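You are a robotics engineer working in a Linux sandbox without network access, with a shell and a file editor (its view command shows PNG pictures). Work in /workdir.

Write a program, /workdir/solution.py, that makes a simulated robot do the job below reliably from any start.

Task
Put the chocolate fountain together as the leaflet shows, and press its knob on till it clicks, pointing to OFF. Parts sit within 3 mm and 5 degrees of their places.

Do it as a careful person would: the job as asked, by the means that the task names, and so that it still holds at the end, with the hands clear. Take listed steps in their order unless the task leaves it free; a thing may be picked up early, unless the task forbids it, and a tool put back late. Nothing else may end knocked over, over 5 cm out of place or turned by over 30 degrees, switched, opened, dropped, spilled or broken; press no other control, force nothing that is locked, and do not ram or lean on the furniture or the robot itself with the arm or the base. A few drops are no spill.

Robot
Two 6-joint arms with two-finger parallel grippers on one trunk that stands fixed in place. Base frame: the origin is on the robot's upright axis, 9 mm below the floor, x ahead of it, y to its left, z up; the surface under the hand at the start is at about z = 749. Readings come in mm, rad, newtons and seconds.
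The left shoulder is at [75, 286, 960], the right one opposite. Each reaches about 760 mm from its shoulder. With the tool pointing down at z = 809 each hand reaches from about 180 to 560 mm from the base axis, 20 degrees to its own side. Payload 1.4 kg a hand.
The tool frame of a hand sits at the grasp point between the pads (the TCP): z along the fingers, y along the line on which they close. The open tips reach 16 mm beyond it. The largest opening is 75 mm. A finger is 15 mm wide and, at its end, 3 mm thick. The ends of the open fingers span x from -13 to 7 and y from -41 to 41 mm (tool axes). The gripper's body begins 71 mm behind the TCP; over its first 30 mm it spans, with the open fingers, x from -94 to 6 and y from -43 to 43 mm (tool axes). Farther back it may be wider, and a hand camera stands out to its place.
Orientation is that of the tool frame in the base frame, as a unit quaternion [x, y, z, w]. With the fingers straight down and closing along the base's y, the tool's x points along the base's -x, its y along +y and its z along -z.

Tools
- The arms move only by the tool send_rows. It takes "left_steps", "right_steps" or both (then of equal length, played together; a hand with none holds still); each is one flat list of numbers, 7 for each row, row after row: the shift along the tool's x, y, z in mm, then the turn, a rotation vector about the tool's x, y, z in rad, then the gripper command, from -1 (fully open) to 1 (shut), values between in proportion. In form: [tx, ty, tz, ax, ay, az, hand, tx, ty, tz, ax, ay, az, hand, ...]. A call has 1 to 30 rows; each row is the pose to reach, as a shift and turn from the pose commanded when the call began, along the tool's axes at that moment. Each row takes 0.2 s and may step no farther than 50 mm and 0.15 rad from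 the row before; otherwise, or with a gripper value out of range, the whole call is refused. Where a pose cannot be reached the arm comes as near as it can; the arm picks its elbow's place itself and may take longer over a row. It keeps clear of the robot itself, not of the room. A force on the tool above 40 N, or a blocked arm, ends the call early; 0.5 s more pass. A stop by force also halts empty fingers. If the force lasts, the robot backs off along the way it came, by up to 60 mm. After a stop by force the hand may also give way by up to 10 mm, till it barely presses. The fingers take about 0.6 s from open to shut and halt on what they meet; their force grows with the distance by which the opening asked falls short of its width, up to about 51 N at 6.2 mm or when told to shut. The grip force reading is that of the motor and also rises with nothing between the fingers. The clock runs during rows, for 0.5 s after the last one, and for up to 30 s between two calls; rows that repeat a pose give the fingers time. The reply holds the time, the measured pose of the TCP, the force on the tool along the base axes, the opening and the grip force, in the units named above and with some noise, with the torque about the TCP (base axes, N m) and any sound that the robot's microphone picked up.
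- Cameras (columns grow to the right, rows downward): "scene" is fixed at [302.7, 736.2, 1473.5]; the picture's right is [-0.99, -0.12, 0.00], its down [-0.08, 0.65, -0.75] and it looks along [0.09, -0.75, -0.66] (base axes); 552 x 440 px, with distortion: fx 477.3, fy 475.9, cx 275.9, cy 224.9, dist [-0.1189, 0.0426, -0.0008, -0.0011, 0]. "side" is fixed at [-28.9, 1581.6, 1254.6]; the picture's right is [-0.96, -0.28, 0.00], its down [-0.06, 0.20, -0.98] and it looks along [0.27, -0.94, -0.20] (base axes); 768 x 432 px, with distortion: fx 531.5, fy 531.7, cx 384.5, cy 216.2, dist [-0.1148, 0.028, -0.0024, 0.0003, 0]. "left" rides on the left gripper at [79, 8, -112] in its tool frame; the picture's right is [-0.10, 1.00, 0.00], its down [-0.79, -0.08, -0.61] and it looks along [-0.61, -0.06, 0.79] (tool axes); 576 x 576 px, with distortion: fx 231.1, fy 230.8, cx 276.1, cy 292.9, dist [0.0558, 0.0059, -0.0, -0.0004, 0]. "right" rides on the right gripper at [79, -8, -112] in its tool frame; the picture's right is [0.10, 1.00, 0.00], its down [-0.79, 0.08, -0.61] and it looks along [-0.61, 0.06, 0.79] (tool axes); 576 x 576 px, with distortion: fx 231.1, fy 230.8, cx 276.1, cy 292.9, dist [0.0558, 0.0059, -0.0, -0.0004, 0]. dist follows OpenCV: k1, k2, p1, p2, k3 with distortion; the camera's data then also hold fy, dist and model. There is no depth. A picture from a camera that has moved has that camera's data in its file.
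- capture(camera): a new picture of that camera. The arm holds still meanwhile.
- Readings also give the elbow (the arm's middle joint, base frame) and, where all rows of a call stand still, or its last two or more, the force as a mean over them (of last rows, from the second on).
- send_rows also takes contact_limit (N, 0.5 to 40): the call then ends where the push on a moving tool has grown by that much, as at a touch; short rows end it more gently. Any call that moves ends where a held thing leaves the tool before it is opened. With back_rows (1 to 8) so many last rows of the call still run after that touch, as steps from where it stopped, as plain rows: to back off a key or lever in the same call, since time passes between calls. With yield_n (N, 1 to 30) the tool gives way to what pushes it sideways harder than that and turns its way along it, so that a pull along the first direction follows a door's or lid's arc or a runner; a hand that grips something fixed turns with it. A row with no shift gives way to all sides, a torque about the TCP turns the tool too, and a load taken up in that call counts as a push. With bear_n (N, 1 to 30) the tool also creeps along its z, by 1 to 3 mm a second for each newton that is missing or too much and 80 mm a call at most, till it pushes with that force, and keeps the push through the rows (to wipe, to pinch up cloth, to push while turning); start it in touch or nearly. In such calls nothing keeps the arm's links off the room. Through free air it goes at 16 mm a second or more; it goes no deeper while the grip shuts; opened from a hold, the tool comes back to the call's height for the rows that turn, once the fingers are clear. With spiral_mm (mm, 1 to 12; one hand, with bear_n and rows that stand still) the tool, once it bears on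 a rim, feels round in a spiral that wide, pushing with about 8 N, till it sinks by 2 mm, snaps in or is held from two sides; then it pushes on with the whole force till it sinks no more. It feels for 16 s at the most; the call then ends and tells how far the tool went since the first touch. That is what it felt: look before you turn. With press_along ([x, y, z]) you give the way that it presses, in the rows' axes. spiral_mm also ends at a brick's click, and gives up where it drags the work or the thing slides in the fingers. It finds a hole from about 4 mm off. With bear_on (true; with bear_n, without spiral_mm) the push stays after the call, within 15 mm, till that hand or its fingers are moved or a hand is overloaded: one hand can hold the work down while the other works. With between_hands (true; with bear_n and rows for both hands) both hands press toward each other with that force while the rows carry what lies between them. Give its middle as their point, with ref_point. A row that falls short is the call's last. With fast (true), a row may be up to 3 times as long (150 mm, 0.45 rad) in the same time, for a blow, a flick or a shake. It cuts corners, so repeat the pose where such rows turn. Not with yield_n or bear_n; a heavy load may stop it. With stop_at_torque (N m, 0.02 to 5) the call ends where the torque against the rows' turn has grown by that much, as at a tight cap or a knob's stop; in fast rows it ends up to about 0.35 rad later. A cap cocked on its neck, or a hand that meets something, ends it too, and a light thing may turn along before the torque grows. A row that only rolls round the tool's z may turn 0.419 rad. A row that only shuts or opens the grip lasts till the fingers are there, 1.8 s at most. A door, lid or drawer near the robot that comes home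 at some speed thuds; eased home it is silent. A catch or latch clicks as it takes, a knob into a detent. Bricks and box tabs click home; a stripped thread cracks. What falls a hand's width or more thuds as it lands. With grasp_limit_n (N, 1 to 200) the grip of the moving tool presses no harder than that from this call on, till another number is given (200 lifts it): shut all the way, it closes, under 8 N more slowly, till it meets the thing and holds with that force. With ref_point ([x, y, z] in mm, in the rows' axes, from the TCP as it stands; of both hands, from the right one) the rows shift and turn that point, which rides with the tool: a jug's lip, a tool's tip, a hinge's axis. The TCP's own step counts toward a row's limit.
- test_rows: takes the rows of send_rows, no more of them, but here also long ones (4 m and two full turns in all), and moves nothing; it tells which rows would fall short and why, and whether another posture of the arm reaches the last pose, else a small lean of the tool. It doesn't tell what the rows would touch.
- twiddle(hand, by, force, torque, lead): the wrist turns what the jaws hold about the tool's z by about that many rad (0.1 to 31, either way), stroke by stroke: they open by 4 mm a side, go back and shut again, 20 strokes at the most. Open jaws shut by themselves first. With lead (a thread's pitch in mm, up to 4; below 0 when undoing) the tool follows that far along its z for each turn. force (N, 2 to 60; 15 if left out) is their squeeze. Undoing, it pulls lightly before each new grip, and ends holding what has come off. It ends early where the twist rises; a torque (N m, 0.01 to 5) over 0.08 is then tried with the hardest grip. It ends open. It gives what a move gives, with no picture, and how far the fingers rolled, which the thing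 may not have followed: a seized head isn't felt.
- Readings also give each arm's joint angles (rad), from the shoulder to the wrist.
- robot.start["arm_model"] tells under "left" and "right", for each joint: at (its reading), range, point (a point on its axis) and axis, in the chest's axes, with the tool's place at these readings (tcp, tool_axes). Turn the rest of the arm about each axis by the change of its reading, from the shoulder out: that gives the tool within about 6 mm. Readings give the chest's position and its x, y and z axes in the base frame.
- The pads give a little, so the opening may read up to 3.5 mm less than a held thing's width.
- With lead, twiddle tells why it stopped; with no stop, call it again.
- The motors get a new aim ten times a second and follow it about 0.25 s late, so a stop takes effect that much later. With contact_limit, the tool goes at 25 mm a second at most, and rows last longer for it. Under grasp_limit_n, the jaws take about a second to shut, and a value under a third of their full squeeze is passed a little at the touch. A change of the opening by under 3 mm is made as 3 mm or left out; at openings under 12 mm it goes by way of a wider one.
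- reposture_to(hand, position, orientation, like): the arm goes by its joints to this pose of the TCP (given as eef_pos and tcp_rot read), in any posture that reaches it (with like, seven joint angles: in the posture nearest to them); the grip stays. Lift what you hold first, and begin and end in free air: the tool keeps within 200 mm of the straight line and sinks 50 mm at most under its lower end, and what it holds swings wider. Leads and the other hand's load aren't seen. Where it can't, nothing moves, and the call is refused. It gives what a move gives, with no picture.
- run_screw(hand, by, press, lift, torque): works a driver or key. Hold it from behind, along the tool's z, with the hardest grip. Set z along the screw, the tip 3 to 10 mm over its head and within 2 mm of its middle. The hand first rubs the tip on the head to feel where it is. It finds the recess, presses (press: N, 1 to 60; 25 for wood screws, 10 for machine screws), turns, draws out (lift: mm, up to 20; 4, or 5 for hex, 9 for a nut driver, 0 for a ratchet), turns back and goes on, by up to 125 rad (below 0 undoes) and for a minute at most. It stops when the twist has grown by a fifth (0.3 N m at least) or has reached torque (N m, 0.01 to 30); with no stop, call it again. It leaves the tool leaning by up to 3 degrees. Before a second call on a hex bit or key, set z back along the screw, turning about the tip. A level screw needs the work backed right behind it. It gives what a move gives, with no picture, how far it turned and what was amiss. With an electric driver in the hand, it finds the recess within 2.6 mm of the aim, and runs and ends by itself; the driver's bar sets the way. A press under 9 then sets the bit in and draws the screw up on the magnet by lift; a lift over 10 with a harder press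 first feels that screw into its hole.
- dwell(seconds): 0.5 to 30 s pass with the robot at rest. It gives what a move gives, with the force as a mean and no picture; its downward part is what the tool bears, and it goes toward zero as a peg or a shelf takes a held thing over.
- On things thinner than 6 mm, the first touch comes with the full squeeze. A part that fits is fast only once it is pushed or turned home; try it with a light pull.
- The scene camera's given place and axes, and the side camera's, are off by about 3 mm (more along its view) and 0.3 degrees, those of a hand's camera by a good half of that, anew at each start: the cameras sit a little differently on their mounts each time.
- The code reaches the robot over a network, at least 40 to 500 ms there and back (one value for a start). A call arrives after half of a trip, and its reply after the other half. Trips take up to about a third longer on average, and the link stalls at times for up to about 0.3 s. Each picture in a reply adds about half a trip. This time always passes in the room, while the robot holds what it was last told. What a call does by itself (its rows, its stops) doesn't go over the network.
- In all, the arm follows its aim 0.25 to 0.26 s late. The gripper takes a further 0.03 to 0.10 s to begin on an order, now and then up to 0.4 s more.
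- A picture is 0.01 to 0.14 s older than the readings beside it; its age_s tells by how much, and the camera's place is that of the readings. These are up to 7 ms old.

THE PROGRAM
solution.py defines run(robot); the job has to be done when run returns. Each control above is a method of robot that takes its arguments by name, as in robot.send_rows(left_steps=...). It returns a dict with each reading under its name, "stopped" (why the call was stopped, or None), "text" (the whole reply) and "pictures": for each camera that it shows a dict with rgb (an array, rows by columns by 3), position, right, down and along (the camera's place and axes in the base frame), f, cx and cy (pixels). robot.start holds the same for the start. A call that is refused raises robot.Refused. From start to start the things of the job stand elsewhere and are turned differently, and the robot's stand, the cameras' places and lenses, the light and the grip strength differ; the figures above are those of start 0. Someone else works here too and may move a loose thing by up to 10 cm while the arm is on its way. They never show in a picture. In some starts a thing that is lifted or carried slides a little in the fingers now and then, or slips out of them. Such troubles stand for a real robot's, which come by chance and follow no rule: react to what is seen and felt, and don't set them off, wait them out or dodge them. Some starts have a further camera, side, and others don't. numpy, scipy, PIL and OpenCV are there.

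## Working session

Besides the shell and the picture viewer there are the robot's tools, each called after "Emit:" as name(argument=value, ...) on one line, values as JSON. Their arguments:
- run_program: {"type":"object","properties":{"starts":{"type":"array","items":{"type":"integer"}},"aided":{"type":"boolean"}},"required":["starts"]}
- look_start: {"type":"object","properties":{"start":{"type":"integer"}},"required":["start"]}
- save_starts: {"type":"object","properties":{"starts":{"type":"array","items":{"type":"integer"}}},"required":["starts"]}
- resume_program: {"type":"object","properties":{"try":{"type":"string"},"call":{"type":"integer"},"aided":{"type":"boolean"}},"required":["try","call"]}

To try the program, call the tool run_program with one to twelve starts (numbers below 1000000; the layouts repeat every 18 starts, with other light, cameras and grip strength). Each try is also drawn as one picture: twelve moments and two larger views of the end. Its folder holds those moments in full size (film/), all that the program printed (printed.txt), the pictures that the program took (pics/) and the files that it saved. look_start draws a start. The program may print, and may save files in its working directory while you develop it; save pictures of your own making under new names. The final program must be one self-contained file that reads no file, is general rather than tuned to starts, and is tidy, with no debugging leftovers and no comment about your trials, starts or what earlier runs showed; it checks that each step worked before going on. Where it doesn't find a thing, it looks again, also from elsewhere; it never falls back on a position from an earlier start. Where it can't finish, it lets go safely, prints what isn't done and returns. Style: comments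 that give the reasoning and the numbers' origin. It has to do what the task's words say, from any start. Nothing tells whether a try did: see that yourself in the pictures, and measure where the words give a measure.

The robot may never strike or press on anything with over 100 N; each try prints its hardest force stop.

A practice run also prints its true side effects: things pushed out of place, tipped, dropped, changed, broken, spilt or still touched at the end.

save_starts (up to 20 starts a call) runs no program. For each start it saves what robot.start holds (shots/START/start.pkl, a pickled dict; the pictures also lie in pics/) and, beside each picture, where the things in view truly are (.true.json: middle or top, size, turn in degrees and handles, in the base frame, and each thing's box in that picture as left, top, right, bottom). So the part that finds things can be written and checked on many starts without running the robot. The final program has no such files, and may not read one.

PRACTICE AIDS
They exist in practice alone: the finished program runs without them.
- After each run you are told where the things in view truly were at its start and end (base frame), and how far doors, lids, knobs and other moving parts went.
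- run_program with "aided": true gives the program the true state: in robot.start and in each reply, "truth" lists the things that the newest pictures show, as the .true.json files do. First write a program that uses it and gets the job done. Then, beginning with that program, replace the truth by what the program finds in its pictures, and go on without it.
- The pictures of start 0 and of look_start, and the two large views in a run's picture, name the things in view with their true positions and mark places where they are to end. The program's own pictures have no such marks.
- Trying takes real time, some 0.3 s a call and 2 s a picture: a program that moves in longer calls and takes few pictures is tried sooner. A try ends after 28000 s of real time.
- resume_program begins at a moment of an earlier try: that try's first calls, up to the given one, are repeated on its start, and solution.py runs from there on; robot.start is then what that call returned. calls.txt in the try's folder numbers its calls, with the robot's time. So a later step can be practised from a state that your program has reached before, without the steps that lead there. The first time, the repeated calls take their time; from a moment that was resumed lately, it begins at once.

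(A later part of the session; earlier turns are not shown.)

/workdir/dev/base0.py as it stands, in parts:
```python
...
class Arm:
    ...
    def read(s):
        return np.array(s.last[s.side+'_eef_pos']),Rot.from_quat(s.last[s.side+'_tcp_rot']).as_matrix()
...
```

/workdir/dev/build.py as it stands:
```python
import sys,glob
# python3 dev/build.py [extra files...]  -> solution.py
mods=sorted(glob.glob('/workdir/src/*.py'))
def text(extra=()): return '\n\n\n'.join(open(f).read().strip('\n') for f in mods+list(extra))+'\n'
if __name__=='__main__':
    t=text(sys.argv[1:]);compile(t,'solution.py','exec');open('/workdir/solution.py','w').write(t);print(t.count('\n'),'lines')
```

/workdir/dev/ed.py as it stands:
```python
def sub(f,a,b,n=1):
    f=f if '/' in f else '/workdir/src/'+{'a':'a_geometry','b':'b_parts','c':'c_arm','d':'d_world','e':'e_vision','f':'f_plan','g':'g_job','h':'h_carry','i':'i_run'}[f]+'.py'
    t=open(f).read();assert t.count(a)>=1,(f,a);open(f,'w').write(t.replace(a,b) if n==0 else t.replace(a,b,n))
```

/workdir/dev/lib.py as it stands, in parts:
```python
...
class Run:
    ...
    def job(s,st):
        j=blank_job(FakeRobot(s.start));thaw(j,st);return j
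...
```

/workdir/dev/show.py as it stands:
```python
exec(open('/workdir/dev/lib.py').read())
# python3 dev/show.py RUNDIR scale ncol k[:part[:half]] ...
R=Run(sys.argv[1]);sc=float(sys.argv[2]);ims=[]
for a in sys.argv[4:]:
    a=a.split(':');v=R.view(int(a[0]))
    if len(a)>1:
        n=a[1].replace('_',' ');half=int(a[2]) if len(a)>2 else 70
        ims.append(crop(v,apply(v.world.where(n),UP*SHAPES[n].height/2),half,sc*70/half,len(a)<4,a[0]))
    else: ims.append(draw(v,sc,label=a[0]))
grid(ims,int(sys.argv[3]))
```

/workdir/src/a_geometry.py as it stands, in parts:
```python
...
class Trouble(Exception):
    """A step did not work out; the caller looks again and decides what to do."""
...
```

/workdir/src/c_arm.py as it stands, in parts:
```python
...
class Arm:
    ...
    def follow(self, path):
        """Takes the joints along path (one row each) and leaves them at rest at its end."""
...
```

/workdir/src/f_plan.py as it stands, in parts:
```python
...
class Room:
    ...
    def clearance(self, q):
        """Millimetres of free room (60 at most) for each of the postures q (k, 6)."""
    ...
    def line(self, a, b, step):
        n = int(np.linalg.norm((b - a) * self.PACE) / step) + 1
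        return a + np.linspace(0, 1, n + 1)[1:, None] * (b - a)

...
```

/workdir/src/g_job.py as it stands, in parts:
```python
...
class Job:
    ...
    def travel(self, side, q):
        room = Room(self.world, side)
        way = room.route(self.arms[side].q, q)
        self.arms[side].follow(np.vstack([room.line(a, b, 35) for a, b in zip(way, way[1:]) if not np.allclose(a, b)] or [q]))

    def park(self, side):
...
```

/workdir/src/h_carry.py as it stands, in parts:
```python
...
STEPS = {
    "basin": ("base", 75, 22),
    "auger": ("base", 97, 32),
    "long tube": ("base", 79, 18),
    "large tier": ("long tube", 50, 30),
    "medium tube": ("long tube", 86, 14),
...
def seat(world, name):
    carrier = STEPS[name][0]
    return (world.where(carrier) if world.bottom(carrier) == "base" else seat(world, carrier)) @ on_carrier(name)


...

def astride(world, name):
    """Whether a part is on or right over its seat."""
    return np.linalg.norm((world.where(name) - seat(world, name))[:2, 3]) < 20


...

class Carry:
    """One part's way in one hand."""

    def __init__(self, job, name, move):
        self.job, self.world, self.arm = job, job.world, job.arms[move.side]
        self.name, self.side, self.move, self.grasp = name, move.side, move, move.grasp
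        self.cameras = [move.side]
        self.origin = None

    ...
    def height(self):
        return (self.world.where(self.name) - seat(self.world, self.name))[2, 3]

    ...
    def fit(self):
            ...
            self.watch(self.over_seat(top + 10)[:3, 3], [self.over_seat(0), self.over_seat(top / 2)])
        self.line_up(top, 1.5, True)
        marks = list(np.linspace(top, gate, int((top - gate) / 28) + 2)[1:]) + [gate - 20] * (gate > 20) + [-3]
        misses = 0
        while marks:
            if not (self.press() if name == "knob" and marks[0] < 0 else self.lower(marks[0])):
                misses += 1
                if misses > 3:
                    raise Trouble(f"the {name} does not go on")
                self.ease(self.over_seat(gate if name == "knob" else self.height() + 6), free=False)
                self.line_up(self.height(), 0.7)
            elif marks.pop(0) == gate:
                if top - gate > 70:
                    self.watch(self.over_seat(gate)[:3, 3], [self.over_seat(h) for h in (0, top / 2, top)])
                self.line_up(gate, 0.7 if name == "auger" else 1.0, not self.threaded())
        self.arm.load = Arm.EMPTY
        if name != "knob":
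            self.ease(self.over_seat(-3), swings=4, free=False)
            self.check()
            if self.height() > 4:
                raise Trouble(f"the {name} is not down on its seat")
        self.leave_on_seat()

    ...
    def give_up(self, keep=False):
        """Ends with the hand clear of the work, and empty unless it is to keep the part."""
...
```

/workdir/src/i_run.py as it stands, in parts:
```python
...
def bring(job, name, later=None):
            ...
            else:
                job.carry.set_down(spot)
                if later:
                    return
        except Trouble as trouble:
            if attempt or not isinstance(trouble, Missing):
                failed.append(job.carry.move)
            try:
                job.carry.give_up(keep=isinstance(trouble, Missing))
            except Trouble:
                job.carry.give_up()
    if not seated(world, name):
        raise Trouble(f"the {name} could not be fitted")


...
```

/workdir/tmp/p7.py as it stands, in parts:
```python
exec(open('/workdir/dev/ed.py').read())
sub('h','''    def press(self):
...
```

```bash
cd /workdir; dev/lg 033_start62 0 999 190 | sed -E 's/trim \[[^]]*\]//; s/ (base|peg|basin|lotu|lati|metu|meti|shtu|smti|knob|crown):[0-9]+\/[0-9]+//g' | head -150;  dev/lg 034_start63 467 999 170 | sed 's/trim \[[^]]*\]//' | grep -v look
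```

```text
resumed 029_start62:75
 76 245s ASSEMBLE auger cpu 0
 76 245s FIND_AGAIN auger cpu 0
 77 245s look#0 scene | crown[-10 -10 -0]
 79 250s look#1 right | crown[-10 -11 0]
 find auger:0.50@475,-336
 81 255s look#2 right | crown[-10 -11 0]
 find auger:0.57@475,-336
 82 262s TAKE auger right p95 y-90 w23 c64 cpu 7
 83 gap 48 -> 47.9
 85 274s look#3 right auger:79/77 | crown[-10 -10 -0]
 87 277s look#4 right auger:80/79 | crown[-10 -10 0]
 88 285s ease right [1.4 0.4 3.8]  F [-0.3 -0.7 1.6]
 89 290s ease right [1.3 0.6 3.6]  F [-4 1.3 2.7]
 90 295s ease right [1.4 0.6 3.4]  F [-0.6 -0.2 3 ]
 91 300s ease right [1.6 0.7 3.2]  F [2.8 -0.5 3.8]
 92 304s ease right [1.3 0.6 3.1]  F [-3 0.5 4.1]
 93 309s ease right [1.6 0.4 3 ]  F [1.1 0.2 4.9]
 94 gap 0 -> 20.4
 95 317s ease right [-6.4 -1.2 -16.5]  F [2.9 -0.2 -1.6]
 97 319s look#5 right auger:61/60 | crown[-11 -9 0]
 97 319s SET_DOWN auger right p95 y-90 w23 c64 cpu 9
 99 327s look#6 right auger:69/60 | crown[-11 -9 0]
 101 336s ease right [-0.4 -0.3 -1 ]  F [-4.9 -6.3 -1.1]
 102 339s ease right [0.1 -0.3 2.2]  F [-1.4 -2.6 0.2]
 104 gap 48 -> 47.6
 106 345s look#7 right auger:78/74 | crown[-11 -9 0]
 108 354s FIND_AGAIN auger cpu 10
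 109 354s look#8 scene | crown[-11 -9 0]
 111 359s look#9 left | crown[-11 -9 0]
 find auger:0.55@385,50
 113 363s look#10 left | crown[-11 -9 0]
 find auger:0.59@385,49
 114 369s TAKE auger left p75 y-30 w23 c7 cpu 13
 115 gap 48 -> 47.9
 118 378s look#11 left auger:69/69 | crown[-11 -9 0] auger[0 0 5]
 120 382s look#12 left auger:60/68 | crown[-11 -9 0] auger[-0 1 6]
 121 389s ease left [0.7 1.9 0.8]  F [-2.9 1.7 0.8]
 122 394s ease left [-0.8 1.2 -1.8]  F [-4.1 1.8 0.4]
 123 398s ease left [-0.3 1.7 -1.9]  F [-2.2 0.2 0.4]
 124 403s ease left [-0.5 0.6 -1.4]  F [-1.9 0.6 -0.2]
 125 gap 0 -> 22.4
 126 410s ease left [0.4 0.1 -1.3]  F [4.5 -0.6 -0.9]
 128 412s look#13 left auger:62/70 | crown[-11 -9 0] auger[1 1 4]
 128 412s FIT auger left p75 y-30 w23 c7 cpu 14
 131 426s ease left [0.2 2 -1.2] rel [-0.3 1.9 38.8] lean 0.2  F [-1.7 0.5 -0.9]
 133 431s look#14 left auger:67/69 | crown[-11 -9 -0] auger[-4 3 1]
 134 431s look#15 right auger:47/43 | crown[-11 -9 0] auger[-3 2 1]
 135 438s ease left [-0.1 0.8 -3.4] rel [-0.3 0.7 36.6] lean 0.5  F [0.2 -0.5 -1.1]
 136 441s ease left [-0.2 0.1 -1 ] rel [-0.2 -0.1 36 ] lean 0.2  F [1.9 -1.9 -0.4]
 137 441s look#16 left auger:73/71 | crown[-11 -9 0] auger[-3 3 0]
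 138 441s look#17 right auger:55/46 | crown[-11 -9 0] auger[-3 2 -0]
 139 448s ease left [1.3 1.4 -1.3] rel [0.9 1.6 35.7] lean 0.1  F [0.2 0.6 -1.8]
 140 452s ease left [0.7 2.1 -2 ] rel [0.1 2.2 35 ] lean 0.3  F [0.3 -0.5 -1.7]
 141 457s ease left [0.6 0.7 -1 ] rel [0.4 0.8 36 ] lean 0.1  F [1.7 -1.8 -0.4]
 142 461s ease left [-0.7 -0 -1.2] rel [-0.6 -0.2 35.8] lean 0.3  F [1.5 -0.4 -1.4]
 143 466s ease left [2.1 -2.8 14.3] rel [2.8 -2.2 31.3] lean 1.5  F [-2.2 2.2 1.1]
 144 469s ease left [2.3 -2.6 8.2] rel [2.9 -1.9 31.4] lean 1.2  F [-0.9 2 -0.8]
 144 469s RUB auger left p75 y-30 w23 c7 cpu 17
 147 487s ease left [1 -1.1 4.8] rel [1.2 -0.8 21.8] lean 0.6  F [-0.2 -0.9 -0.2]
 148 493s ease left [0.8 -1.2 10.6] rel [1.1 -1 7.6] lean 0.9  F [-1.9 2.8 1.2]
 149 496s ease left [0.6 -1.6 8.1] rel [1 -1.4 7.7] lean 0.9  F [-1.2 2.9 0.5]
 149 496s RUB auger left p75 y-30 w23 c7 cpu 17
 152 514s ease left [0.3 -0.2 7.3] rel [0.3 -0.1 4.3] lean 0.5  F [-1.2 1.5 0.4]
 153 517s ease left [0.3 -0.1 7 ] rel [0.3 0 4 ] lean 0.5  F [-2.7 1.5 1.2]
 154 517s look#18 left auger:60/71 | crown[-11 -9 0]
 155 517s look#19 right auger:53/48 | crown[-11 -9 0] auger[-2 2 0]
 !! Trouble the auger is not down on its seat
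 155 517s GIVE_UP auger left p75 y-30 w23 c7 cpu 18
 156 526s ease left [-1.5 2.2 -5.6] rel [-2 1.6 41.4] lean 0.6  F [0.2 -1.6 -1.9]
 157 530s SET_DOWN auger left p75 y-30 w23 c7 cpu 18
 160 539s look#20 left auger:61/71 | crown[-11 -9 0] auger[0 1 4]
 162 548s ease left [-2.2 1.2 -2.6]  F [1.6 -0.4 -0.6]
 163 551s ease left [2.8 -0.4 2.6]  F [-2.4 -0.3 0.3]
 165 gap 48 -> 47.6
 167 557s look#21 left auger:63/69 | crown[-11 -9 0] auger[0 1 6]
 169 565s FIND_AGAIN auger cpu 19
 170 565s look#22 scene | crown[-11 -9 0]
 172 570s look#23 left | crown[-11 -9 0]
 find auger:0.58@388,50
 174 573s look#24 left | crown[-11 -9 0]
 find auger:0.61@388,50
 175 580s FIND_AGAIN crown cpu 22
 177 585s look#25 right
 178 591s TAKE auger left p85 y-30 w23 c7 cpu 24
 179 gap 48 -> 47.6
 182 600s look#26 left auger:59/69 | auger[0 1 5]
 184 604s look#27 left auger:50/69 | auger[0 1 5]
 185 611s ease left [0.1 2.2 -0.1]  F [-2.4 0.8 0 ]
 186 616s ease left [0.3 0.8 0.6]  F [-1.2 0.9 0.7]
 187 gap 0 -> 22.4
 188 623s ease left [-1.6 0.7 -5.9]  F [-2.5 1.1 -2 ]
 190 626s look#28 left auger:48/73 | auger[0 1 3]
 190 626s FIT auger left p85 y-30 w23 c7 cpu 25
 193 640s ease left [0.7 2.1 -3.1] rel [0.2 2.1 36.9] lean 0.5  F [0.7 -0.5 -0.4]
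 195 644s look#29 left auger:61/77 | auger[-1 1 4]
 196 644s look#30 right auger:41/46 | auger[-0 -0 4]
 197 651s ease left [0.1 0.7 -0.2] rel [-0.1 0.6 39.8] lean 0.1  F [-0.7 0.6 -1.5]
 198 654s ease left [1.3 1.7 0.4] rel [0.8 1.9 37.4] lean 0.1  F [-0.9 1.1 -1.5]
 199 654s look#31 left auger:52/77 | auger[-2 -0 3]
 200 654s look#32 right auger:47/49 | auger[-2 -1 3]
 201 660s ease left [0.5 0.8 -0.2] rel [0.3 0.8 36.8] lean 0.1  F [-0.1 -0.7 -0.9]
 202 665s ease left [0.5 1 -0.6] rel [0.3 1 36.4] lean 0.1  F [-1.9 1.4 -0.5]
 203 670s ease left [1 0.5 0.7] rel [0.9 0.7 37.7] lean 0.2  F [-0.7 -0.2 0 ]
 204 674s ease left [2.4 1.5 0.1] rel [1.9 2 37.1] lean 0.0  F [1 -0.2 -0.6]
 205 679s ease left [2.3 -2 8.7] rel [2.8 -1.4 25.7] lean 1.1  F [-2.2 0.9 0.3]
 206 682s ease left [2.9 -1.7 7.1] rel [3.2 -0.9 24.8] lean 1.0  F [0 0 -0.2]
 206 682s RUB auger left p85 y-30 w23 c7 cpu 28
 209 699s ease left [-0.4 1.1 0.2] rel [-0.7 0.9 17.2] lean 0.2  F [-1 1.3 -0.4]
 210 704s ease left [0.8 0.4 5.9] rel [0.7 0.6 2.9] lean 0.4  F [-2.1 3.6 1.6]
 211 707s ease left [1.1 0.3 5.9] rel [1 0.6 2.9] lean 0.6  F [-1.7 2.6 1.1]
 212 707s look#33 left auger:58/80 | auger[0 0 7]
 213 707s look#34 right auger:50/50 | auger[0 0 7]
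 !! Trouble the auger is not down on its seat
 213 707s GIVE_UP auger left p85 y-30 w23 c7 cpu 29
 214 715s ease left [-1.3 2.2 -7.6] rel [-1.9 1.7 39.4] lean 0.7  F [-2.2 1.3 -2.2]
 215 719s SET_DOWN auger left p85 y-30 w23 c7 cpu 29
 218 727s look#35 left auger:43/69 | auger[5 4 0]
 219 735s ease left [-0.3 0.7 -1 ]  F [-0.4 0.4 -0.5]
 220 738s ease left [-0.1 0.6 0.7]  F [-1.8 -0.4 0 ]
 222 gap 48 -> 48.2
 224 744s look#36 left auger:1/76 | auger[13 -3 5]
 225 750s FIND_AGAIN auger cpu 30
 226 750s look#37 scene
 228 755s look#38 left
 find auger:0.56@376,54
 230 759s look#39 left
 find auger:0.59@375,54
 231 765s TAKE auger left p65 y-30 w23 c8 cpu 34
 232 gap 48 -> 48.2
 235 775s look#40 left auger:73/66 | auger[0 1 6]
 237 779s look#41 left auger:69/74 | auger[-0 1 7]
 238 786s ease left [2 2.3 -0.5]  F [1.3 0 0 ]
 239 790s ease left [-1.4 1.9 -2.6]  F [1.5 0.1 -1.7]
 240 795s ease left [-1.3 1.1 -2 ]  F [-1 -0.7 -1.5]
 241 800s ease left [2.7 0.8 4 ]  F [0.5 0.1 0.1]
 242 805s ease left [1 0.5 -0.4]  F [1.3 -0.2 -1 ]
 243 gap 0 -> 22.7
 244 813s ease left [-1 1.5 -1.5]  F [-5.4 1.5 -0.5]
 246 815s look#42 left auger:67/73 | auger[1 1 5]
 246 815s FIT auger left p65 y-30 w23 c8 cpu 35
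 249 830s ease left [-5.3 12.4 -13.3] rel [-8.5 10.4 26.8] lean 3.0  F [-0.4 1.3 0 ]
 251 834s look#43 left auger:70/75 | auger[-3 2 1]
 252 834s look#44 right auger:55/44
 253 842s ease left [-5.5 13.9 -18.5] rel [-9.1 11.9 21.5] lean 3.4  F [-0.8 1.7 -1.2]
 254 849s ease left [-3.6 13.9 -16.1] rel [-7.2 12.4 23.9] lean 3.0  F [-0.6 0.9 -1.8]
 255 856s ease left [-2.4 13.6 -13.5] rel [-6 12.4 26.5] lean 2.8  F [-0.8 -0.7 -0.7]
 256 862s ease left [-2.3 12.5 -13 ] rel [-5.6 11.4 27 ] lean 2.5  F [-0.6 1 -0.5]
 257 866s ease left [-1.8 12 -9.7] rel [-5 11 27.4] lean 2.2  F [-1.1 2.3 -0.8]
 258 866s look#45 left auger:68/75 | auger[-2 1 1]
 468 1272s FIT knob left p-25 y-120 w32 c10 cpu 2
 477 1306s ease left [3.7 2.4 3 ] rel [-4.4 0.1 19 ] lean 1.4 yaw 0.2  F [4.6 0.1 -0.1]
 480 1312s ease left [-1.8 1 -4.5] rel [1 -1.9 11.5] lean 2.0 yaw -1.6  F [1.6 -1.1 -1 ]
 481 1316s ease left [-1.9 1.2 -4.9] rel [0.9 -2.1 11.1] lean 2.0 yaw -1.9  F [11.3 -0.5 -1.2]
 482 1321s ease left [1 1 1.5] rel [-1.3 -0.3 17.5] lean 2.5 yaw 0.2  F [-2.3 0.6 -1.5]
 483 1324s ease left [2.1 0.6 4.1] rel [-2 0.7 17.1] lean 2.7 yaw -0.8  F [-4.3 0.5 0.5]
 486 1330s ease left [-0.8 1.3 -0.5] rel [-0 -1.5 12.5] lean 2.1 yaw 0.0  F [-5 0.1 -0.7]
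 487 1334s ease left [1.4 0.9 2.2] rel [-1.6 0 15.2] lean 2.4 yaw -0.3  F [-11.8 0.6 -0.6]
 488 1338s ease left [1.2 -0.4 1.8] rel [-0.7 1 14.8] lean 2.4 yaw -0.5  F [-8.5 0.1 0 ]
 489 1342s ease left [2.4 0.6 4.9] rel [-2.3 0.9 17.9] lean 2.6 yaw -0.6  F [6.7 -0.5 1.4]
 489 1342s PRESS knob left p-25 y-120 w32 c10 cpu 6
 490 1346s ease left [0.6 0.4 -0.6] rel [-0.7 0 6.4] lean 2.2 yaw -1.3  F [2.5 -0.1 -0.5]
 491 1348s ease left [1.1 0.6 -4.5] rel [-1.3 0.2 2.6] lean 2.4 yaw -1.2  F [-2.9 1.3 2.5]
 492 1349s ease left [-0.3 -0.6 -0.4] rel [-0.7 0.5 2.1] lean 3.3 yaw -1.1  F [-4.3 0.1 5.2]
 493 1351s ease left [-0.6 -1.2 -0.7] rel [-0.1 0.8 1.8] lean 3.3 yaw -0.8  F [-5.1 1 7.1]
 494 1352s ease left [-0.3 -0.2 -0.5] rel [-0.9 0.1 2 ] lean 3.1 yaw -0.4  F [-6.5 0.2 9.6]
 495 1354s ease left [-0.1 -0.2 -0.2] rel [-1.1 0.3 2.3] lean 2.8 yaw -0.7  F [-3.1 -0.4 12 ]
 496 1355s ease left [-0.3 -0.9 -0.7] rel [-0.6 0.7 1.9] lean 3.1 yaw -1.0  F [-0.9 0.5 13.6]
 [call 497 send_rows ['heard: snap'] None ]
 497 1356s ease left [0 -1.1 -0.4] rel [-0.7 1.1 2.2] lean 3.2 yaw -1.1  F [6.3 -1.3 16 ]
 500 gap 42 -> 41.6
END 507 1378.0 cpu 6.30772797
```

```bash
cd /workdir; dev/lg 033_start62 258 999 190 | sed -E 's/ (base|peg|basin|lotu|lati|metu|meti|shtu|smti|knob|crown):[0-9]+\/[0-9]+//g'; python3 dev/aims2.py 033_start62 246 262 | cut -c1-110; python3 dev/aims2.py 033_start62 131 131| cut -c1-110; python3 dev/show.py 033_start62 1.2 2 43 44
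```

```text
 258 866s look#45 left auger:68/75 | auger[-2 1 1]
 259 866s look#46 right auger:50/44 | auger[-3 2 1]
 260 874s ease left [6 -5.7 8.2] rel [7.3 -3.9 45.2] lean 2.0 trim [3 7 6 29 -8 5] F [-0.1 -0.1 -1.3]
 261 879s ease left [5.1 -6.9 8.7] rel [6.8 -5.3 45.7] lean 2.0 trim [0 7 5 22 -6 4] F [-1.2 1.8 -2 ]
 262 884s ease left [3 -4.4 5.9] rel [4.2 -3.5 42.9] lean 1.4 trim [0 7 5 14 -5 2] F [-0.1 -0.1 -1.2]
 263 890s ease left [4 -1.8 4.7] rel [4.3 -0.7 41.7] lean 0.9 trim [3 6 2 8 -2 1] F [-1.2 0.9 -1.8]
 264 895s ease left [4.2 -3 14 ] rel [4.9 -1.8 31 ] lean 1.7 trim [0 6 2 8 -2 1] F [-1.4 0.7 0.5]
 265 898s ease left [3.8 -3.3 8.3] rel [4.6 -2.2 31.4] lean 1.5 trim [0 6 2 8 -2 1] F [-2.1 2.1 -1.5]
 265 898s RUB auger left p65 y-30 w23 c8 cpu 38
 268 916s ease left [1.8 1.8 2.9] rel [1.3 2.2 19.9] lean 0.2 trim [0 6 2 8 -2 1] F [-1.5 1.2 -0.7]
 269 921s ease left [2 2.5 6 ] rel [1.2 2.9 3 ] lean 0.5 trim [0 6 2 8 -2 1] F [-2 1.3 0 ]
 270 924s ease left [2.1 2.5 6 ] rel [1.3 2.9 3 ] lean 0.5 trim [0 6 2 8 -2 1] F [-2.6 1.7 1.2]
 271 924s look#47 left auger:72/75
 272 924s look#48 right auger:55/49
 274 gap 48 -> 47.6
 276 932s look#49 left auger:62/65
 277 932s look#50 right auger:58/54
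END 279 943.5 cpu 39.76662451
247 18 [-0.6, 0.67, 0.98, 0.73, 0.12, -0.33] q-aim [ 7. 36.  6. 30. 12. -7.] last [ 21.  11.   4.  28.  13. -3
248 11 [-0.79, 0.54, 1.49, -0.01, -0.01, -0.03] q-aim [ 6. 17.  3. 51. -2.  4.] last [ -4. -20.  14. -17. -12.
249 22 [-0.79, 0.54, 1.52, -0.05, 0.0, -0.02] q-aim [  0.   8.   5.  51. -15.   9.] last [ -0.  22. -16.  19. 
250 16 [0.07, -0.28, 2.35, 0.27, -0.44, -0.48] q-aim [-3. 11.  4.  1.  3.  5.] last [  4.  20.  14. -17. -12. 
253 26 [-0.8, 0.53, 1.58, -0.12, -0.01, -0.02] q-aim [ 8. 14. 13. 54. -4.  4.] last [  5.  22. -16.  19. -13. 
254 28 [-0.8, 0.53, 1.58, -0.12, -0.02, -0.02] q-aim [  9.  15.  12.  59. -10.   7.] last [  5.  22. -16.  19.
255 28 [-0.79, 0.52, 1.57, -0.12, -0.01, -0.01] q-aim [  3.  14.  12.  66. -26.  12.] last [  0.  22. -16.  19
256 26 [-0.79, 0.52, 1.58, -0.13, -0.02, -0.02] q-aim [  9.  14.  15.  67. -14.   9.] last [  5.  22. -16.  19
257 16 [-0.8, 0.52, 1.58, -0.14, -0.02, -0.02] q-aim [ 10.  11.  14.  77. -16.  11.] last [  5.  22. -16.  19.
260 24 [-0.8, 0.52, 1.58, -0.22, -0.0, -0.03] q-aim [ 7.  9.  8. 11. -1.  1.] last [  5.  22. -16.  19. -13. -
261 22 [-0.8, 0.52, 1.58, -0.22, 0.01, -0.02] q-aim [ 2.  9.  6.  6. -1.  1.] last [ -0.  22. -16.  19. -13. -
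262 22 [-0.8, 0.52, 1.58, -0.2, 0.02, -0.02] q-aim [ 1.  8.  7. 10. -2. -1.] last [ -0.  22. -16.  19. -13. -1
131 18 [-0.8, 0.52, 1.7, -0.41, -0.01, -0.03] q-aim [ 2.  2.  6. 10. -0.  1.] last [  0.  22. -16.  19. -13. -
```

View /workdir/tmp/a.png

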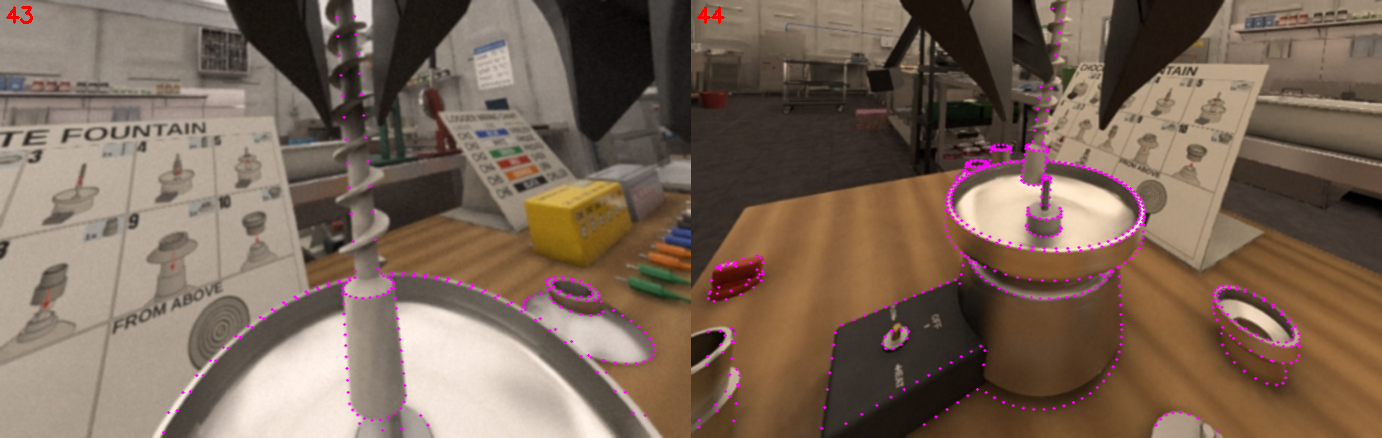

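```bash
cd /workdir; cat > tmp/ed1.py <<'E'
exec(open('/workdir/dev/ed.py').read())
sub('g','''        self.arms[side].follow(np.vstack([room.line(a, b, 35) for a, b in zip(way, way[1:]) if not np.allclose(a, b)] or [q]))
''','''        path = np.vstack([room.line(a, b, 4) for a, b in zip(way, way[1:])])
        # The wrist trails its aim by most of a row, so the rows are short where there is little room.
        rows = np.cumsum(4 / np.clip(0.8 * room.clearance(path), 8, 40)).astype(int)
        self.arms[side].follow(path[np.diff(rows, append=np.inf) > 0])
''')
sub('h','''class Carry:''','''class Stuck(Trouble):
    """A part that is well in hand has not gone onto its seat."""


class Carry:''')
sub('h','''raise Trouble(f"the {name} does not go on")''','''raise Stuck(f"the {name} does not go on")''')
sub('h','''            if self.height() > 4:
                raise Trouble(f"the {name} is not down on its seat")
''','''            # From half way on it is guided, and its weight does the rest once the fingers let go.
            if self.height() > STEPS[name][2] / 2 or not astride(world, name, 7):
                raise Stuck(f"the {name} is not down on its seat")
''')
sub('h','''def astride(world, name):''','''def astride(world, name, within=20):''')
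sub('h','''seat(world, name))[:2, 3]) < 20''','''seat(world, name))[:2, 3]) < within''')
sub('i','''                job.carry.give_up(keep=isinstance(trouble, Missing))
''','''                # The auger's peg is no easier to hit than its seat, so it stays in the hand for the next try.
                job.carry.give_up(keep=isinstance(trouble, (Missing, Stuck) if name == "auger" else Missing))
''')
E
python3 tmp/ed1.py; cat dev/dry.py | head -40; (time python3 dev/dry.py 0 9) 2>&1 | tail -8 | cut -c1-400
```

```text
exec(open('/workdir/dev/lib.py').read())
# kinematic dry run with a perfect arm and no pictures: python3 dev/dry.py [starts]
import io,contextlib,collections
def send(s,aims,**k):
    aims=np.array(aims);s.robot.t+=len(aims)*.2+.8;s.aim=aims[-1];q=s.aim.copy()
    for _ in range(3): q=q+s.aim-s.resting(q)
    s.q=np.clip(q,Q_LOW,Q_HIGH);s.gap=max((1-s.grip)*37.5,s.robot.width)
    if s.load[0]<-1: s.clicks+=1
Arm.send=send
def one(i):
    st=pickle.load(open(f'/workdir/shots/{i}/start.pkl','rb'));R=FakeRobot(st);R.t=0;R.width=0;job=Job(R);w=job.world;W=shot_truth(i);out=[];t=time.time()
    w.x[w.slot['table']][2]=W['base'][2,3]-740
    for s in SIDES: w.x[w.slot[s+' root']][4]=-.016
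    class V:
        def share(s,*a,**k): return .8
    def look(cam,*a,**k):
        v=V();v.seen=collections.defaultdict(lambda:(.8,100),{n:(.8,100) for n in w.parts()});v.absorb=lambda *a,**k:v.seen;v.camera=cam;return v
    def discover(views,names,*a,**k):
        for n in names: job.stand(n,W[n],1)
    job.find_again=lambda n:(job.astray.discard(n),job.doubtful.discard(n))
    job.look=look;job.discover=discover
    ci=Carry.__init__
    def init(s,job,name,m): ci(s,job,name,m);R.width=m.grasp.width;out.append(f'{sn(name)}:{m.side[0]}{m.grasp.pitch}'+(f'w{m.grasp.width}y{np.degrees(heading(m.put[:,0])):.0f}' if name=='knob' else '')+f'/{m.cost:.0f}')
    Carry.__init__=init
    def tr(s,*a):
        f=sys._getframe(1);x=''
        if f.f_code.co_name=='route':
            L=f.f_locals;x=f" {sys._getframe(3).f_code.co_name} {L['spare']}";fr=freeze(job);pickle.dump(((fr[0],fr[1],{}),L['self'].side,L['ends']),open(f'/workdir/tmp/dry{i}.pkl','wb'))
        out.append('!'+a[0].replace('the ','').replace(' hand has no free','').replace('there is ','')+x+'!')
    Trouble.__init__=tr
    with contextlib.redirect_stdout(io.StringIO()) as buf:
        try:
            J=globals()['Job'];globals()['Job']=lambda r:job;run(R)
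        except Trouble as e: out.append('FAILED at '+'/'.join(f'{f.name}:{f.lineno}' for f in traceback.extract_tb(e.__traceback__)[1:]))
        except Exception: out.append(traceback.format_exc())
    out+=["F:"+l for l in buf.getvalue().split("\n") if l.startswith(("Stopping","Not fit"))]
    keep=[o for k,o in enumerate(out) if any(p[0] in '!FT' for p in out[k:k+2]) or o[:4] in('knob','base') or o[-3:-2]=='/' and int(o[-2:])>12 or sum(p[:4]==o[:4] for p in out)>1]
    return f"{i} {' '.join(keep)} {R.t:.0f}s cpu {time.time()-t:.0f}"
if __name__=='__main__':
    from multiprocessing import Pool
0 lotu:l10/3 lotu:l70/3 knob:r0w12y0/2 knob:r-25w32y112/8 953s cpu 42
9 base:l25/1 knob:r45w12y180/2 knob:l-25w32y-112/12 962s cpu 34

real	0m42.088s
user	1m13.209s
sys	0m2.073s
```

```bash
cd /workdir; python3 dev/build.py dev/hooks.py dev/stub.py dev/trace.py; df -h /workdir | tail -1
```

```text
2161 lines
/dev/vda        252G   13G   69G  16% /
```

Emit:
run_program(starts=[29,36,50,56,65,79,82,168,167,164], aided=true)

```text
start 29: the program ran to its end; ended at 1201 s after 402 calls; force stops 0; side effects: none; picture: runs/035_start29/film.png
truly, at the start (base frame, mm): fountain base middle [423.0, 40.0, 807.0], turned -105.0 degrees; fountain basin middle [358.0, 262.0, 762.0], turned -100.0 degrees; long column tube middle [571.0, -96.0, 792.0], turned 76.0 degrees; large fountain tier middle [262.0, -289.0, 760.0], turned 154.0 degrees; medium column tube middle [264.0, -142.0, 780.0], turned -63.0 degrees; medium fountain tier middle [414.0, -332.0, 758.0], turned -99.0 degrees; short column tube middle [625.0, 76.0, 772.0], turned 1.0 degrees; small fountain tier middle [583.0, 245.0, 756.0], turned 17.0 degrees; fountain crown middle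 [553.0, -228.0, 760.0], turned 164.0 degrees; fountain auger middle [662.0, -197.0, 848.0], turned -96.0 degrees; fountain knob middle [271.0, 127.0, 754.0], turned -32.0 degrees; orange lead middle [251.0, -527.0, 745.0]; green lead middle [270.0, -421.0, 745.0]; orange plug middle [391.0, -525.0, 750.0], turned -100.0 degrees; green plug middle [401.0, -470.0, 750.0], turned -100.0 degrees; orange plug middle [382.0, -576.0, 750.0], turned -100.0 degrees
truly, at the end (base frame, mm): fountain base middle [423.0, 40.0, 807.0], turned -105.0 degrees; fountain basin middle [462.0, 30.0, 837.0], turned -118.0 degrees; long column tube middle [462.0, 30.0, 871.0], turned 77.0 degrees; large fountain tier middle [463.0, 29.0, 889.0], turned -177.0 degrees; medium column tube middle [462.0, 29.0, 945.0], turned -9.0 degrees; medium fountain tier middle [462.0, 29.0, 953.0], turned -46.0 degrees; short column tube middle [463.0, 30.0, 999.0], turned 25.0 degrees; small fountain tier middle [464.0, 30.0, 1001.0], turned -11.0 degrees; fountain crown middle [463.0, 30.0, 1033.0], turned -164.0 degrees; fountain auger middle [462.0, 30.0, 935.0], turned -68.0 degrees; fountain knob middle [342.0, 62.0, 787.0], turned -106.0 degrees
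truly, parts that move: date tag printer roll cover turns from 0 (shut) to 100 (open) degrees: -0 at the start, -0 to -0 on the way, -0 at the end; date tag printer friday key slides from 0 (shut) to 4 (open) mm: -0 at the start, -0 to -0 on the way, -0 at the end

start 36: the program ran to its end; ended at 1065 s after 376 calls; force stops 0; side effects: none; picture: runs/035_start36/film.png
truly, at the start (base frame, mm): fountain base middle [418.0, 21.0, 800.0], turned -95.0 degrees; fountain basin middle [420.0, 286.0, 756.0], turned -26.0 degrees; long column tube middle [260.0, 14.0, 786.0], turned -100.0 degrees; large fountain tier middle [300.0, -256.0, 754.0], turned -88.0 degrees; medium column tube middle [337.0, -99.0, 774.0], turned -151.0 degrees; medium fountain tier middle [529.0, -328.0, 752.0], turned 55.0 degrees; short column tube middle [599.0, 52.0, 766.0], turned -142.0 degrees; small fountain tier middle [600.0, 163.0, 750.0], turned -15.0 degrees; fountain crown middle [599.0, -53.0, 754.0], turned 36.0 degrees; fountain auger middle [473.0, -168.0, 842.0], turned -59.0 degrees; fountain knob middle [312.0, 137.0, 748.0], turned -71.0 degrees; drying peg middle [473.0, -168.0, 754.0], turned -59.0 degrees; green lead middle [318.0, -462.0, 739.0]; green plug middle [458.0, -449.0, 743.0], turned -95.0 degrees
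truly, at the end (base frame, mm): fountain base middle [418.0, 21.0, 800.0], turned -95.0 degrees; fountain basin middle [458.0, 17.0, 831.0], turned -54.0 degrees; long column tube middle [458.0, 17.0, 865.0], turned -150.0 degrees; large fountain tier middle [458.0, 17.0, 883.0], turned -55.0 degrees; medium column tube middle [458.0, 18.0, 939.0], turned -161.0 degrees; medium fountain tier middle [458.0, 18.0, 947.0], turned 106.0 degrees; short column tube middle [458.0, 18.0, 993.0], turned -95.0 degrees; small fountain tier middle [458.0, 18.0, 995.0], turned -36.0 degrees; fountain crown middle [458.0, 19.0, 1027.0], turned -5.0 degrees; fountain auger middle [458.0, 17.0, 929.0], turned -40.0 degrees; fountain knob middle [334.0, 28.0, 781.0], turned -96.0 degrees
truly, parts that move: date tag printer roll cover turns from 0 (shut) to 100 (open) degrees: -0 at the start, -0 to -0 on the way, -0 at the end

start 50: the program ran to its end; ended at 1132 s after 405 calls; force stops 0; side effects: none; picture: runs/035_start50/film.png
truly, at the start (base frame, mm): fountain base middle [406.0, 36.0, 795.0], turned -86.0 degrees; fountain basin middle [332.0, 265.0, 750.0], turned -98.0 degrees; long column tube middle [506.0, 223.0, 780.0], turned -113.0 degrees; large fountain tier middle [386.0, -275.0, 748.0], turned -76.0 degrees; medium column tube middle [386.0, -128.0, 768.0], turned -100.0 degrees; medium fountain tier middle [530.0, -207.0, 746.0], turned -79.0 degrees; short column tube middle [567.0, 131.0, 760.0], turned -132.0 degrees; small fountain tier middle [510.0, 342.0, 744.0], turned -151.0 degrees; fountain crown middle [614.0, 40.0, 748.0], turned -93.0 degrees; fountain auger middle [629.0, -150.0, 836.0], turned -92.0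 degrees; fountain knob middle [508.0, -85.0, 742.0], turned 107.0 degrees; green lead middle [448.0, -470.0, 733.0]; orange lead middle [464.0, -577.0, 733.0]; green plug middle [580.0, -423.0, 738.0], turned -81.0 degrees; green plug middle [588.0, -474.0, 738.0], turned -81.0 degrees; orange plug middle [597.0, -529.0, 738.0], turned -81.0 degrees
truly, at the end (base frame, mm): fountain base middle [406.0, 36.0, 795.0], turned -86.0 degrees; fountain basin middle [447.0, 39.0, 825.0], turned -117.0 degrees; long column tube middle [447.0, 39.0, 859.0], turned -141.0 degrees; large fountain tier middle [447.0, 40.0, 877.0], turned 25.0 degrees; medium column tube middle [447.0, 38.0, 933.0], turned -104.0 degrees; medium fountain tier middle [448.0, 38.0, 941.0], turned -45.0 degrees; short column tube middle [447.0, 38.0, 987.0], turned -83.0 degrees; small fountain tier middle [448.0, 37.0, 989.0], turned 166.0 degrees; fountain crown middle [447.0, 38.0, 1021.0], turned -127.0 degrees; fountain auger middle [446.0, 39.0, 923.0], turned -61.0 degrees; fountain knob middle [322.0, 31.0, 775.0], turned -85.0 degrees
truly, parts that move: date tag printer roll cover turns from 0 (shut) to 100 (open) degrees: 9.7 at the start, 9.7 to 9.7 on the way, 9.7 at the end

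start 56: the program ran to its end; ended at 1115 s after 401 calls; force stops 0; side effects: none; picture: runs/035_start56/film.png
truly, at the start (base frame, mm): fountain base middle [467.0, 8.0, 803.0], turned 99.0 degrees; fountain basin middle [342.0, 207.0, 759.0], turned -75.0 degrees; long column tube middle [541.0, 166.0, 789.0], turned 101.0 degrees; large fountain tier middle [421.0, -347.0, 756.0], turned 10.0 degrees; medium column tube middle [416.0, -134.0, 777.0], turned -81.0 degrees; medium fountain tier middle [576.0, -209.0, 755.0], turned -139.0 degrees; short column tube middle [649.0, 0.0, 769.0], turned -100.0 degrees; small fountain tier middle [561.0, 279.0, 753.0], turned 41.0 degrees; fountain crown middle [633.0, 147.0, 757.0], turned -71.0 degrees; fountain auger middle [735.0, -241.0, 845.0], turned -67.0 degrees; fountain knob middle [343.0, -177.0, 751.0], turned -67.0 degrees
truly, at the end (base frame, mm): fountain base middle [467.0, 8.0, 803.0], turned 99.0 degrees; fountain basin middle [427.0, 2.0, 834.0], turned -107.0 degrees; long column tube middle [428.0, 1.0, 868.0], turned 80.0 degrees; large fountain tier middle [428.0, 1.0, 886.0], turned 110.0 degrees; medium column tube middle [428.0, 1.0, 942.0], turned -110.0 degrees; medium fountain tier middle [429.0, 1.0, 950.0], turned -108.0 degrees; short column tube middle [429.0, 1.0, 996.0], turned -81.0 degrees; small fountain tier middle [429.0, 0.0, 998.0], turned 7.0 degrees; fountain crown middle [429.0, 0.0, 1030.0], turned -100.0 degrees; fountain auger middle [427.0, 1.0, 932.0], turned -37.0 degrees; fountain knob middle [550.0, 22.0, 784.0], turned 97.0 degrees
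truly, parts that move: date tag printer roll cover turns from 0 (shut) to 100 (open) degrees: -0 at the start, -0 to -0 on the way, -0 at the end

start 65: the program ran to its end; ended at 1344 s after 452 calls; force stops 0; side effects: none; picture: runs/035_start65/film.png
truly, at the start (base frame, mm): fountain base middle [481.0, 81.0, 801.0], turned -105.0 degrees; fountain basin middle [416.0, 303.0, 756.0], turned -100.0 degrees; long column tube middle [629.0, -55.0, 786.0], turned 76.0 degrees; large fountain tier middle [320.0, -248.0, 754.0], turned 154.0 degrees; medium column tube middle [322.0, -102.0, 774.0], turned -63.0 degrees; medium fountain tier middle [472.0, -291.0, 752.0], turned -99.0 degrees; short column tube middle [683.0, 116.0, 766.0], turned 1.0 degrees; small fountain tier middle [641.0, 286.0, 750.0], turned 17.0 degrees; fountain crown middle [611.0, -187.0, 754.0], turned 164.0 degrees; fountain auger middle [720.0, -157.0, 842.0], turned -96.0 degrees; fountain knob middle [329.0, 168.0, 748.0], turned -32.0 degrees; green lead middle [327.0, -380.0, 739.0]; green plug middle [468.0, -378.0, 744.0], turned -100.0 degrees
truly, at the end (base frame, mm): fountain base middle [481.0, 81.0, 801.0], turned -105.0 degrees; fountain basin middle [520.0, 71.0, 831.0], turned -122.0 degrees; long column tube middle [519.0, 71.0, 865.0], turned 77.0 degrees; large fountain tier middle [519.0, 71.0, 883.0], turned 131.0 degrees; medium column tube middle [519.0, 71.0, 939.0], turned -32.0 degrees; medium fountain tier middle [518.0, 71.0, 947.0], turned -59.0 degrees; short column tube middle [519.0, 71.0, 993.0], turned 38.0 degrees; small fountain tier middle [520.0, 71.0, 995.0], turned -14.0 degrees; fountain crown middle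 [519.0, 71.0, 1027.0], turned -173.0 degrees; fountain auger middle [520.0, 71.0, 929.0], turned -75.0 degrees; fountain knob middle [400.0, 102.0, 781.0], turned -107.0 degrees
truly, parts that move: date tag printer roll cover turns from 0 (shut) to 100 (open) degrees: 15 at the start, 15 to 15 on the way, 15 at the end; date tag printer friday key slides from 0 (shut) to 4 (open) mm: -0 at the start, -0 to -0 on the way, -0 at the end

start 79: the program ran to its end; ended at 1432 s after 468 calls; force stops 0; side effects: none; picture: runs/035_start79/film.png
truly, at the start (base frame, mm): fountain base middle [390.0, -26.0, 796.0], turned -86.0 degrees; fountain basin middle [379.0, 290.0, 752.0], turned 82.0 degrees; long column tube middle [521.0, 107.0, 782.0], turned 131.0 degrees; large fountain tier middle [258.0, -274.0, 749.0], turned 159.0 degrees; medium column tube middle [609.0, 2.0, 770.0], turned -158.0 degrees; medium fountain tier middle [445.0, -266.0, 748.0], turned 75.0 degrees; short column tube middle [566.0, -134.0, 762.0], turned 93.0 degrees; small fountain tier middle [522.0, 206.0, 746.0], turned -97.0 degrees; fountain crown middle [618.0, 123.0, 750.0], turned 4.0 degrees; fountain auger middle [583.0, -298.0, 838.0], turned -111.0 degrees; fountain knob middle [422.0, 118.0, 744.0], turned -61.0 degrees; green lead middle [263.0, -458.0, 734.0]; orange lead middle [240.0, -563.0, 734.0]; green plug middle [403.0, -460.0, 739.0], turned -102.0 degrees; green plug middle [392.0, -511.0, 739.0], turned -102.0 degrees; orange plug middle [381.0, -566.0, 739.0], turned -102.0 degrees
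truly, at the end (base frame, mm): fountain base middle [390.0, -26.0, 796.0], turned -86.0 degrees; fountain basin middle [431.0, -24.0, 827.0], turned 53.0 degrees; long column tube middle [431.0, -23.0, 861.0], turned 128.0 degrees; large fountain tier middle [431.0, -23.0, 879.0], turned -65.0 degrees; medium column tube middle [431.0, -23.0, 935.0], turned -124.0 degrees; medium fountain tier middle [432.0, -23.0, 943.0], turned 80.0 degrees; short column tube middle [431.0, -23.0, 989.0], turned 80.0 degrees; small fountain tier middle [432.0, -22.0, 991.0], turned -123.0 degrees; fountain crown middle [432.0, -23.0, 1023.0], turned -15.0 degrees; fountain auger middle [430.0, -23.0, 925.0], turned -74.0 degrees; fountain knob middle [306.0, -32.0, 777.0], turned -86.0 degrees
truly, parts that move: date tag printer roll cover turns from 0 (shut) to 100 (open) degrees: -0 at the start, -0 to -0 on the way, -0 at the end

start 82: the program ran to its end; ended at 1049 s after 401 calls; force stops 0; side effects: none; picture: runs/035_start82/film.png
truly, at the start (base frame, mm): fountain base middle [427.0, 44.0, 795.0], turned -93.0 degrees; fountain basin middle [380.0, 304.0, 751.0], turned -94.0 degrees; long column tube middle [567.0, 209.0, 781.0], turned 179.0 degrees; large fountain tier middle [288.0, -268.0, 748.0], turned -30.0 degrees; medium column tube middle [387.0, -117.0, 769.0], turned -142.0 degrees; medium fountain tier middle [499.0, -268.0, 747.0], turned -57.0 degrees; short column tube middle [594.0, 6.0, 761.0], turned -55.0 degrees; small fountain tier middle [551.0, 306.0, 745.0], turned -170.0 degrees; fountain crown middle [594.0, -110.0, 749.0], turned -124.0 degrees; fountain auger middle [632.0, -240.0, 837.0], turned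 -77.0 degrees; fountain knob middle [257.0, 41.0, 743.0], turned -47.0 degrees; green lead middle [343.0, -442.0, 733.0]; orange lead middle [336.0, -550.0, 733.0]; green plug middle [479.0, -476.0, 738.0], turned -93.0 degrees; orange plug middle [475.0, -532.0, 738.0], turned -93.0 degrees; green plug middle [482.0, -424.0, 738.0], turned -93.0 degrees
truly, at the end (base frame, mm): fountain base middle [427.0, 44.0, 795.0], turned -93.0 degrees; fountain basin middle [466.0, 41.0, 826.0], turned -144.0 degrees; long column tube middle [467.0, 41.0, 860.0], turned 166.0 degrees; large fountain tier middle [468.0, 41.0, 878.0], turned 27.0 degrees; medium column tube middle [468.0, 41.0, 934.0], turned -125.0 degrees; medium fountain tier middle [468.0, 41.0, 942.0], turned -14.0 degrees; short column tube middle [468.0, 40.0, 988.0], turned -31.0 degrees; small fountain tier middle [468.0, 40.0, 990.0], turned 156.0 degrees; fountain crown middle [468.0, 41.0, 1022.0], turned -104.0 degrees; fountain auger middle [466.0, 42.0, 924.0], turned -43.0 degrees; fountain knob middle [343.0, 49.0, 776.0], turned -94.0 degrees
truly, parts that move: date tag printer roll cover turns from 0 (shut) to 100 (open) degrees: -0 at the start, -0 to -0 on the way, -0 at the end

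start 168: the program ran to its end; ended at 1279 s after 424 calls; force stops 0; side effects: none; picture: runs/035_start168/film.png
truly, at the start (base frame, mm): fountain base middle [428.0, 249.0, 797.0], turned -56.0 degrees; fountain basin middle [265.0, 370.0, 752.0], turned -57.0 degrees; long column tube middle [649.0, 206.0, 782.0], turned -160.0 degrees; large fountain tier middle [565.0, -128.0, 750.0], turned -144.0 degrees; medium column tube middle [330.0, 91.0, 770.0], turned 112.0 degrees; medium fountain tier middle [543.0, 73.0, 748.0], turned 123.0 degrees; short column tube middle [574.0, 360.0, 762.0], turned 83.0 degrees; small fountain tier middle [366.0, 535.0, 746.0], turned 108.0 degrees; fountain crown middle [449.0, 440.0, 750.0], turned -177.0 degrees; fountain auger middle [686.0, 30.0, 838.0], turned -40.0 degrees; fountain knob middle [406.0, 24.0, 744.0], turned -159.0 degrees; green lead middle [662.0, -208.0, 735.0]; orange lead middle [721.0, -298.0, 735.0]; fountain leaflet middle [682.0, 489.0, 865.0], turned -52.0 degrees; green plug middle [762.0, -110.0, 740.0], turned -56.0 degrees; green plug middle [791.0, -154.0, 740.0], turned -56.0 degrees
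truly, at the end (base frame, mm): fountain base middle [428.0, 249.0, 797.0], turned -56.0 degrees; fountain basin middle [461.0, 272.0, 827.0], turned -125.0 degrees; long column tube middle [462.0, 271.0, 861.0], turned 175.0 degrees; large fountain tier middle [462.0, 271.0, 879.0], turned -172.0 degrees; medium column tube middle [462.0, 270.0, 935.0], turned -145.0 degrees; medium fountain tier middle [462.0, 270.0, 943.0], turned 134.0 degrees; short column tube middle [462.0, 270.0, 989.0], turned 141.0 degrees; small fountain tier middle [462.0, 270.0, 991.0], turned 50.0 degrees; fountain crown middle [462.0, 270.0, 1023.0], turned -173.0 degrees; fountain auger middle [461.0, 272.0, 925.0], turned -28.0 degrees; fountain knob middle [358.0, 203.0, 777.0], turned -60.0 degrees
truly, parts that move: date tag printer roll cover turns from 0 (shut) to 100 (open) degrees: -0 at the start, -0 to -0 on the way, -0 at the end

start 167: the program ran to its end; ended at 1147 s after 399 calls; force stops 0; side effects: none; picture: runs/035_start167/film.png
truly, at the start (base frame, mm): fountain base middle [516.0, -112.0, 808.0], turned 92.0 degrees; fountain basin middle [386.0, 105.0, 764.0], turned -71.0 degrees; long column tube middle [446.0, -327.0, 794.0], turned 118.0 degrees; large fountain tier middle [342.0, -441.0, 762.0], turned 94.0 degrees; medium column tube middle [345.0, -292.0, 782.0], turned -43.0 degrees; medium fountain tier middle [502.0, -462.0, 760.0], turned 86.0 degrees; short column tube middle [583.0, -245.0, 774.0], turned 43.0 degrees; small fountain tier middle [589.0, 86.0, 758.0], turned -28.0 degrees; fountain crown middle [310.0, -91.0, 762.0], turned -135.0 degrees; fountain auger middle [644.0, -390.0, 850.0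], turned -95.0 degrees; fountain knob middle [362.0, -196.0, 756.0], turned 94.0 degrees; green lead middle [411.0, -611.0, 747.0]; green plug middle [547.0, -577.0, 751.0], turned -86.0 degrees; green plug middle [550.0, -629.0, 751.0], turned -86.0 degrees; orange lead middle [417.0, -719.0, 747.0]; drying peg middle [644.0, -390.0, 762.0], turned -95.0 degrees
truly, at the end (base frame, mm): fountain base middle [497.0, -108.0, 808.0], turned 68.0 degrees; fountain basin middle [461.0, -92.0, 839.0], turned -91.0 degrees; long column tube middle [461.0, -92.0, 873.0], turned 134.0 degrees; large fountain tier middle [461.0, -92.0, 891.0], turned -146.0 degrees; medium column tube middle [461.0, -92.0, 947.0], turned -28.0 degrees; medium fountain tier middle [461.0, -91.0, 955.0], turned 132.0 degrees; short column tube middle [461.0, -92.0, 1001.0], turned 64.0 degrees; small fountain tier middle [462.0, -93.0, 1003.0], turned -51.0 degrees; fountain crown middle [462.0, -93.0, 1035.0], turned -118.0 degrees; fountain auger middle [460.0, -93.0, 937.0], turned -75.0 degrees; fountain knob middle [575.0, -139.0, 789.0], turned 67.0 degrees
truly, parts that move: date tag printer roll cover turns from 0 (shut) to 100 (open) degrees: -0 at the start, -0 to -0 on the way, -0 at the end

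start 164: the program ran to its end; ended at 1180 s after 405 calls; force stops 0; side effects: none; picture: runs/035_start164/film.png
truly, at the start (base frame, mm): fountain base middle [467.0, 8.0, 802.0], turned 99.0 degrees; fountain basin middle [342.0, 207.0, 758.0], turned -75.0 degrees; long column tube middle [541.0, 165.0, 788.0], turned 101.0 degrees; large fountain tier middle [421.0, -347.0, 755.0], turned 10.0 degrees; medium column tube middle [416.0, -134.0, 776.0], turned -81.0 degrees; medium fountain tier middle [576.0, -209.0, 754.0], turned -139.0 degrees; short column tube middle [649.0, 0.0, 768.0], turned -100.0 degrees; small fountain tier middle [561.0, 279.0, 752.0], turned 41.0 degrees; fountain crown middle [633.0, 147.0, 756.0], turned -71.0 degrees; fountain auger middle [735.0, -241.0, 844.0], turned -67.0 degrees; fountain knob middle [343.0, -177.0, 750.0], turned -67.0 degrees
truly, at the end (base frame, mm): fountain base middle [467.0, 8.0, 802.0], turned 99.0 degrees; fountain basin middle [428.0, 3.0, 833.0], turned -102.0 degrees; long column tube middle [428.0, 2.0, 867.0], turned 87.0 degrees; large fountain tier middle [428.0, 2.0, 885.0], turned 87.0 degrees; medium column tube middle [428.0, 1.0, 941.0], turned -109.0 degrees; medium fountain tier middle [429.0, 1.0, 949.0], turned -106.0 degrees; short column tube middle [428.0, 0.0, 995.0], turned -89.0 degrees; small fountain tier middle [429.0, 0.0, 997.0], turned 11.0 degrees; fountain crown middle [428.0, 0.0, 1029.0], turned -99.0 degrees; fountain auger middle [427.0, 2.0, 931.0], turned -38.0 degrees; fountain knob middle [550.0, 22.0, 783.0], turned 98.0 degrees
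truly, parts that move: date tag printer roll cover turns from 0 (shut) to 100 (open) degrees: -0 at the start, -0 to -0 on the way, -0 at the end
```

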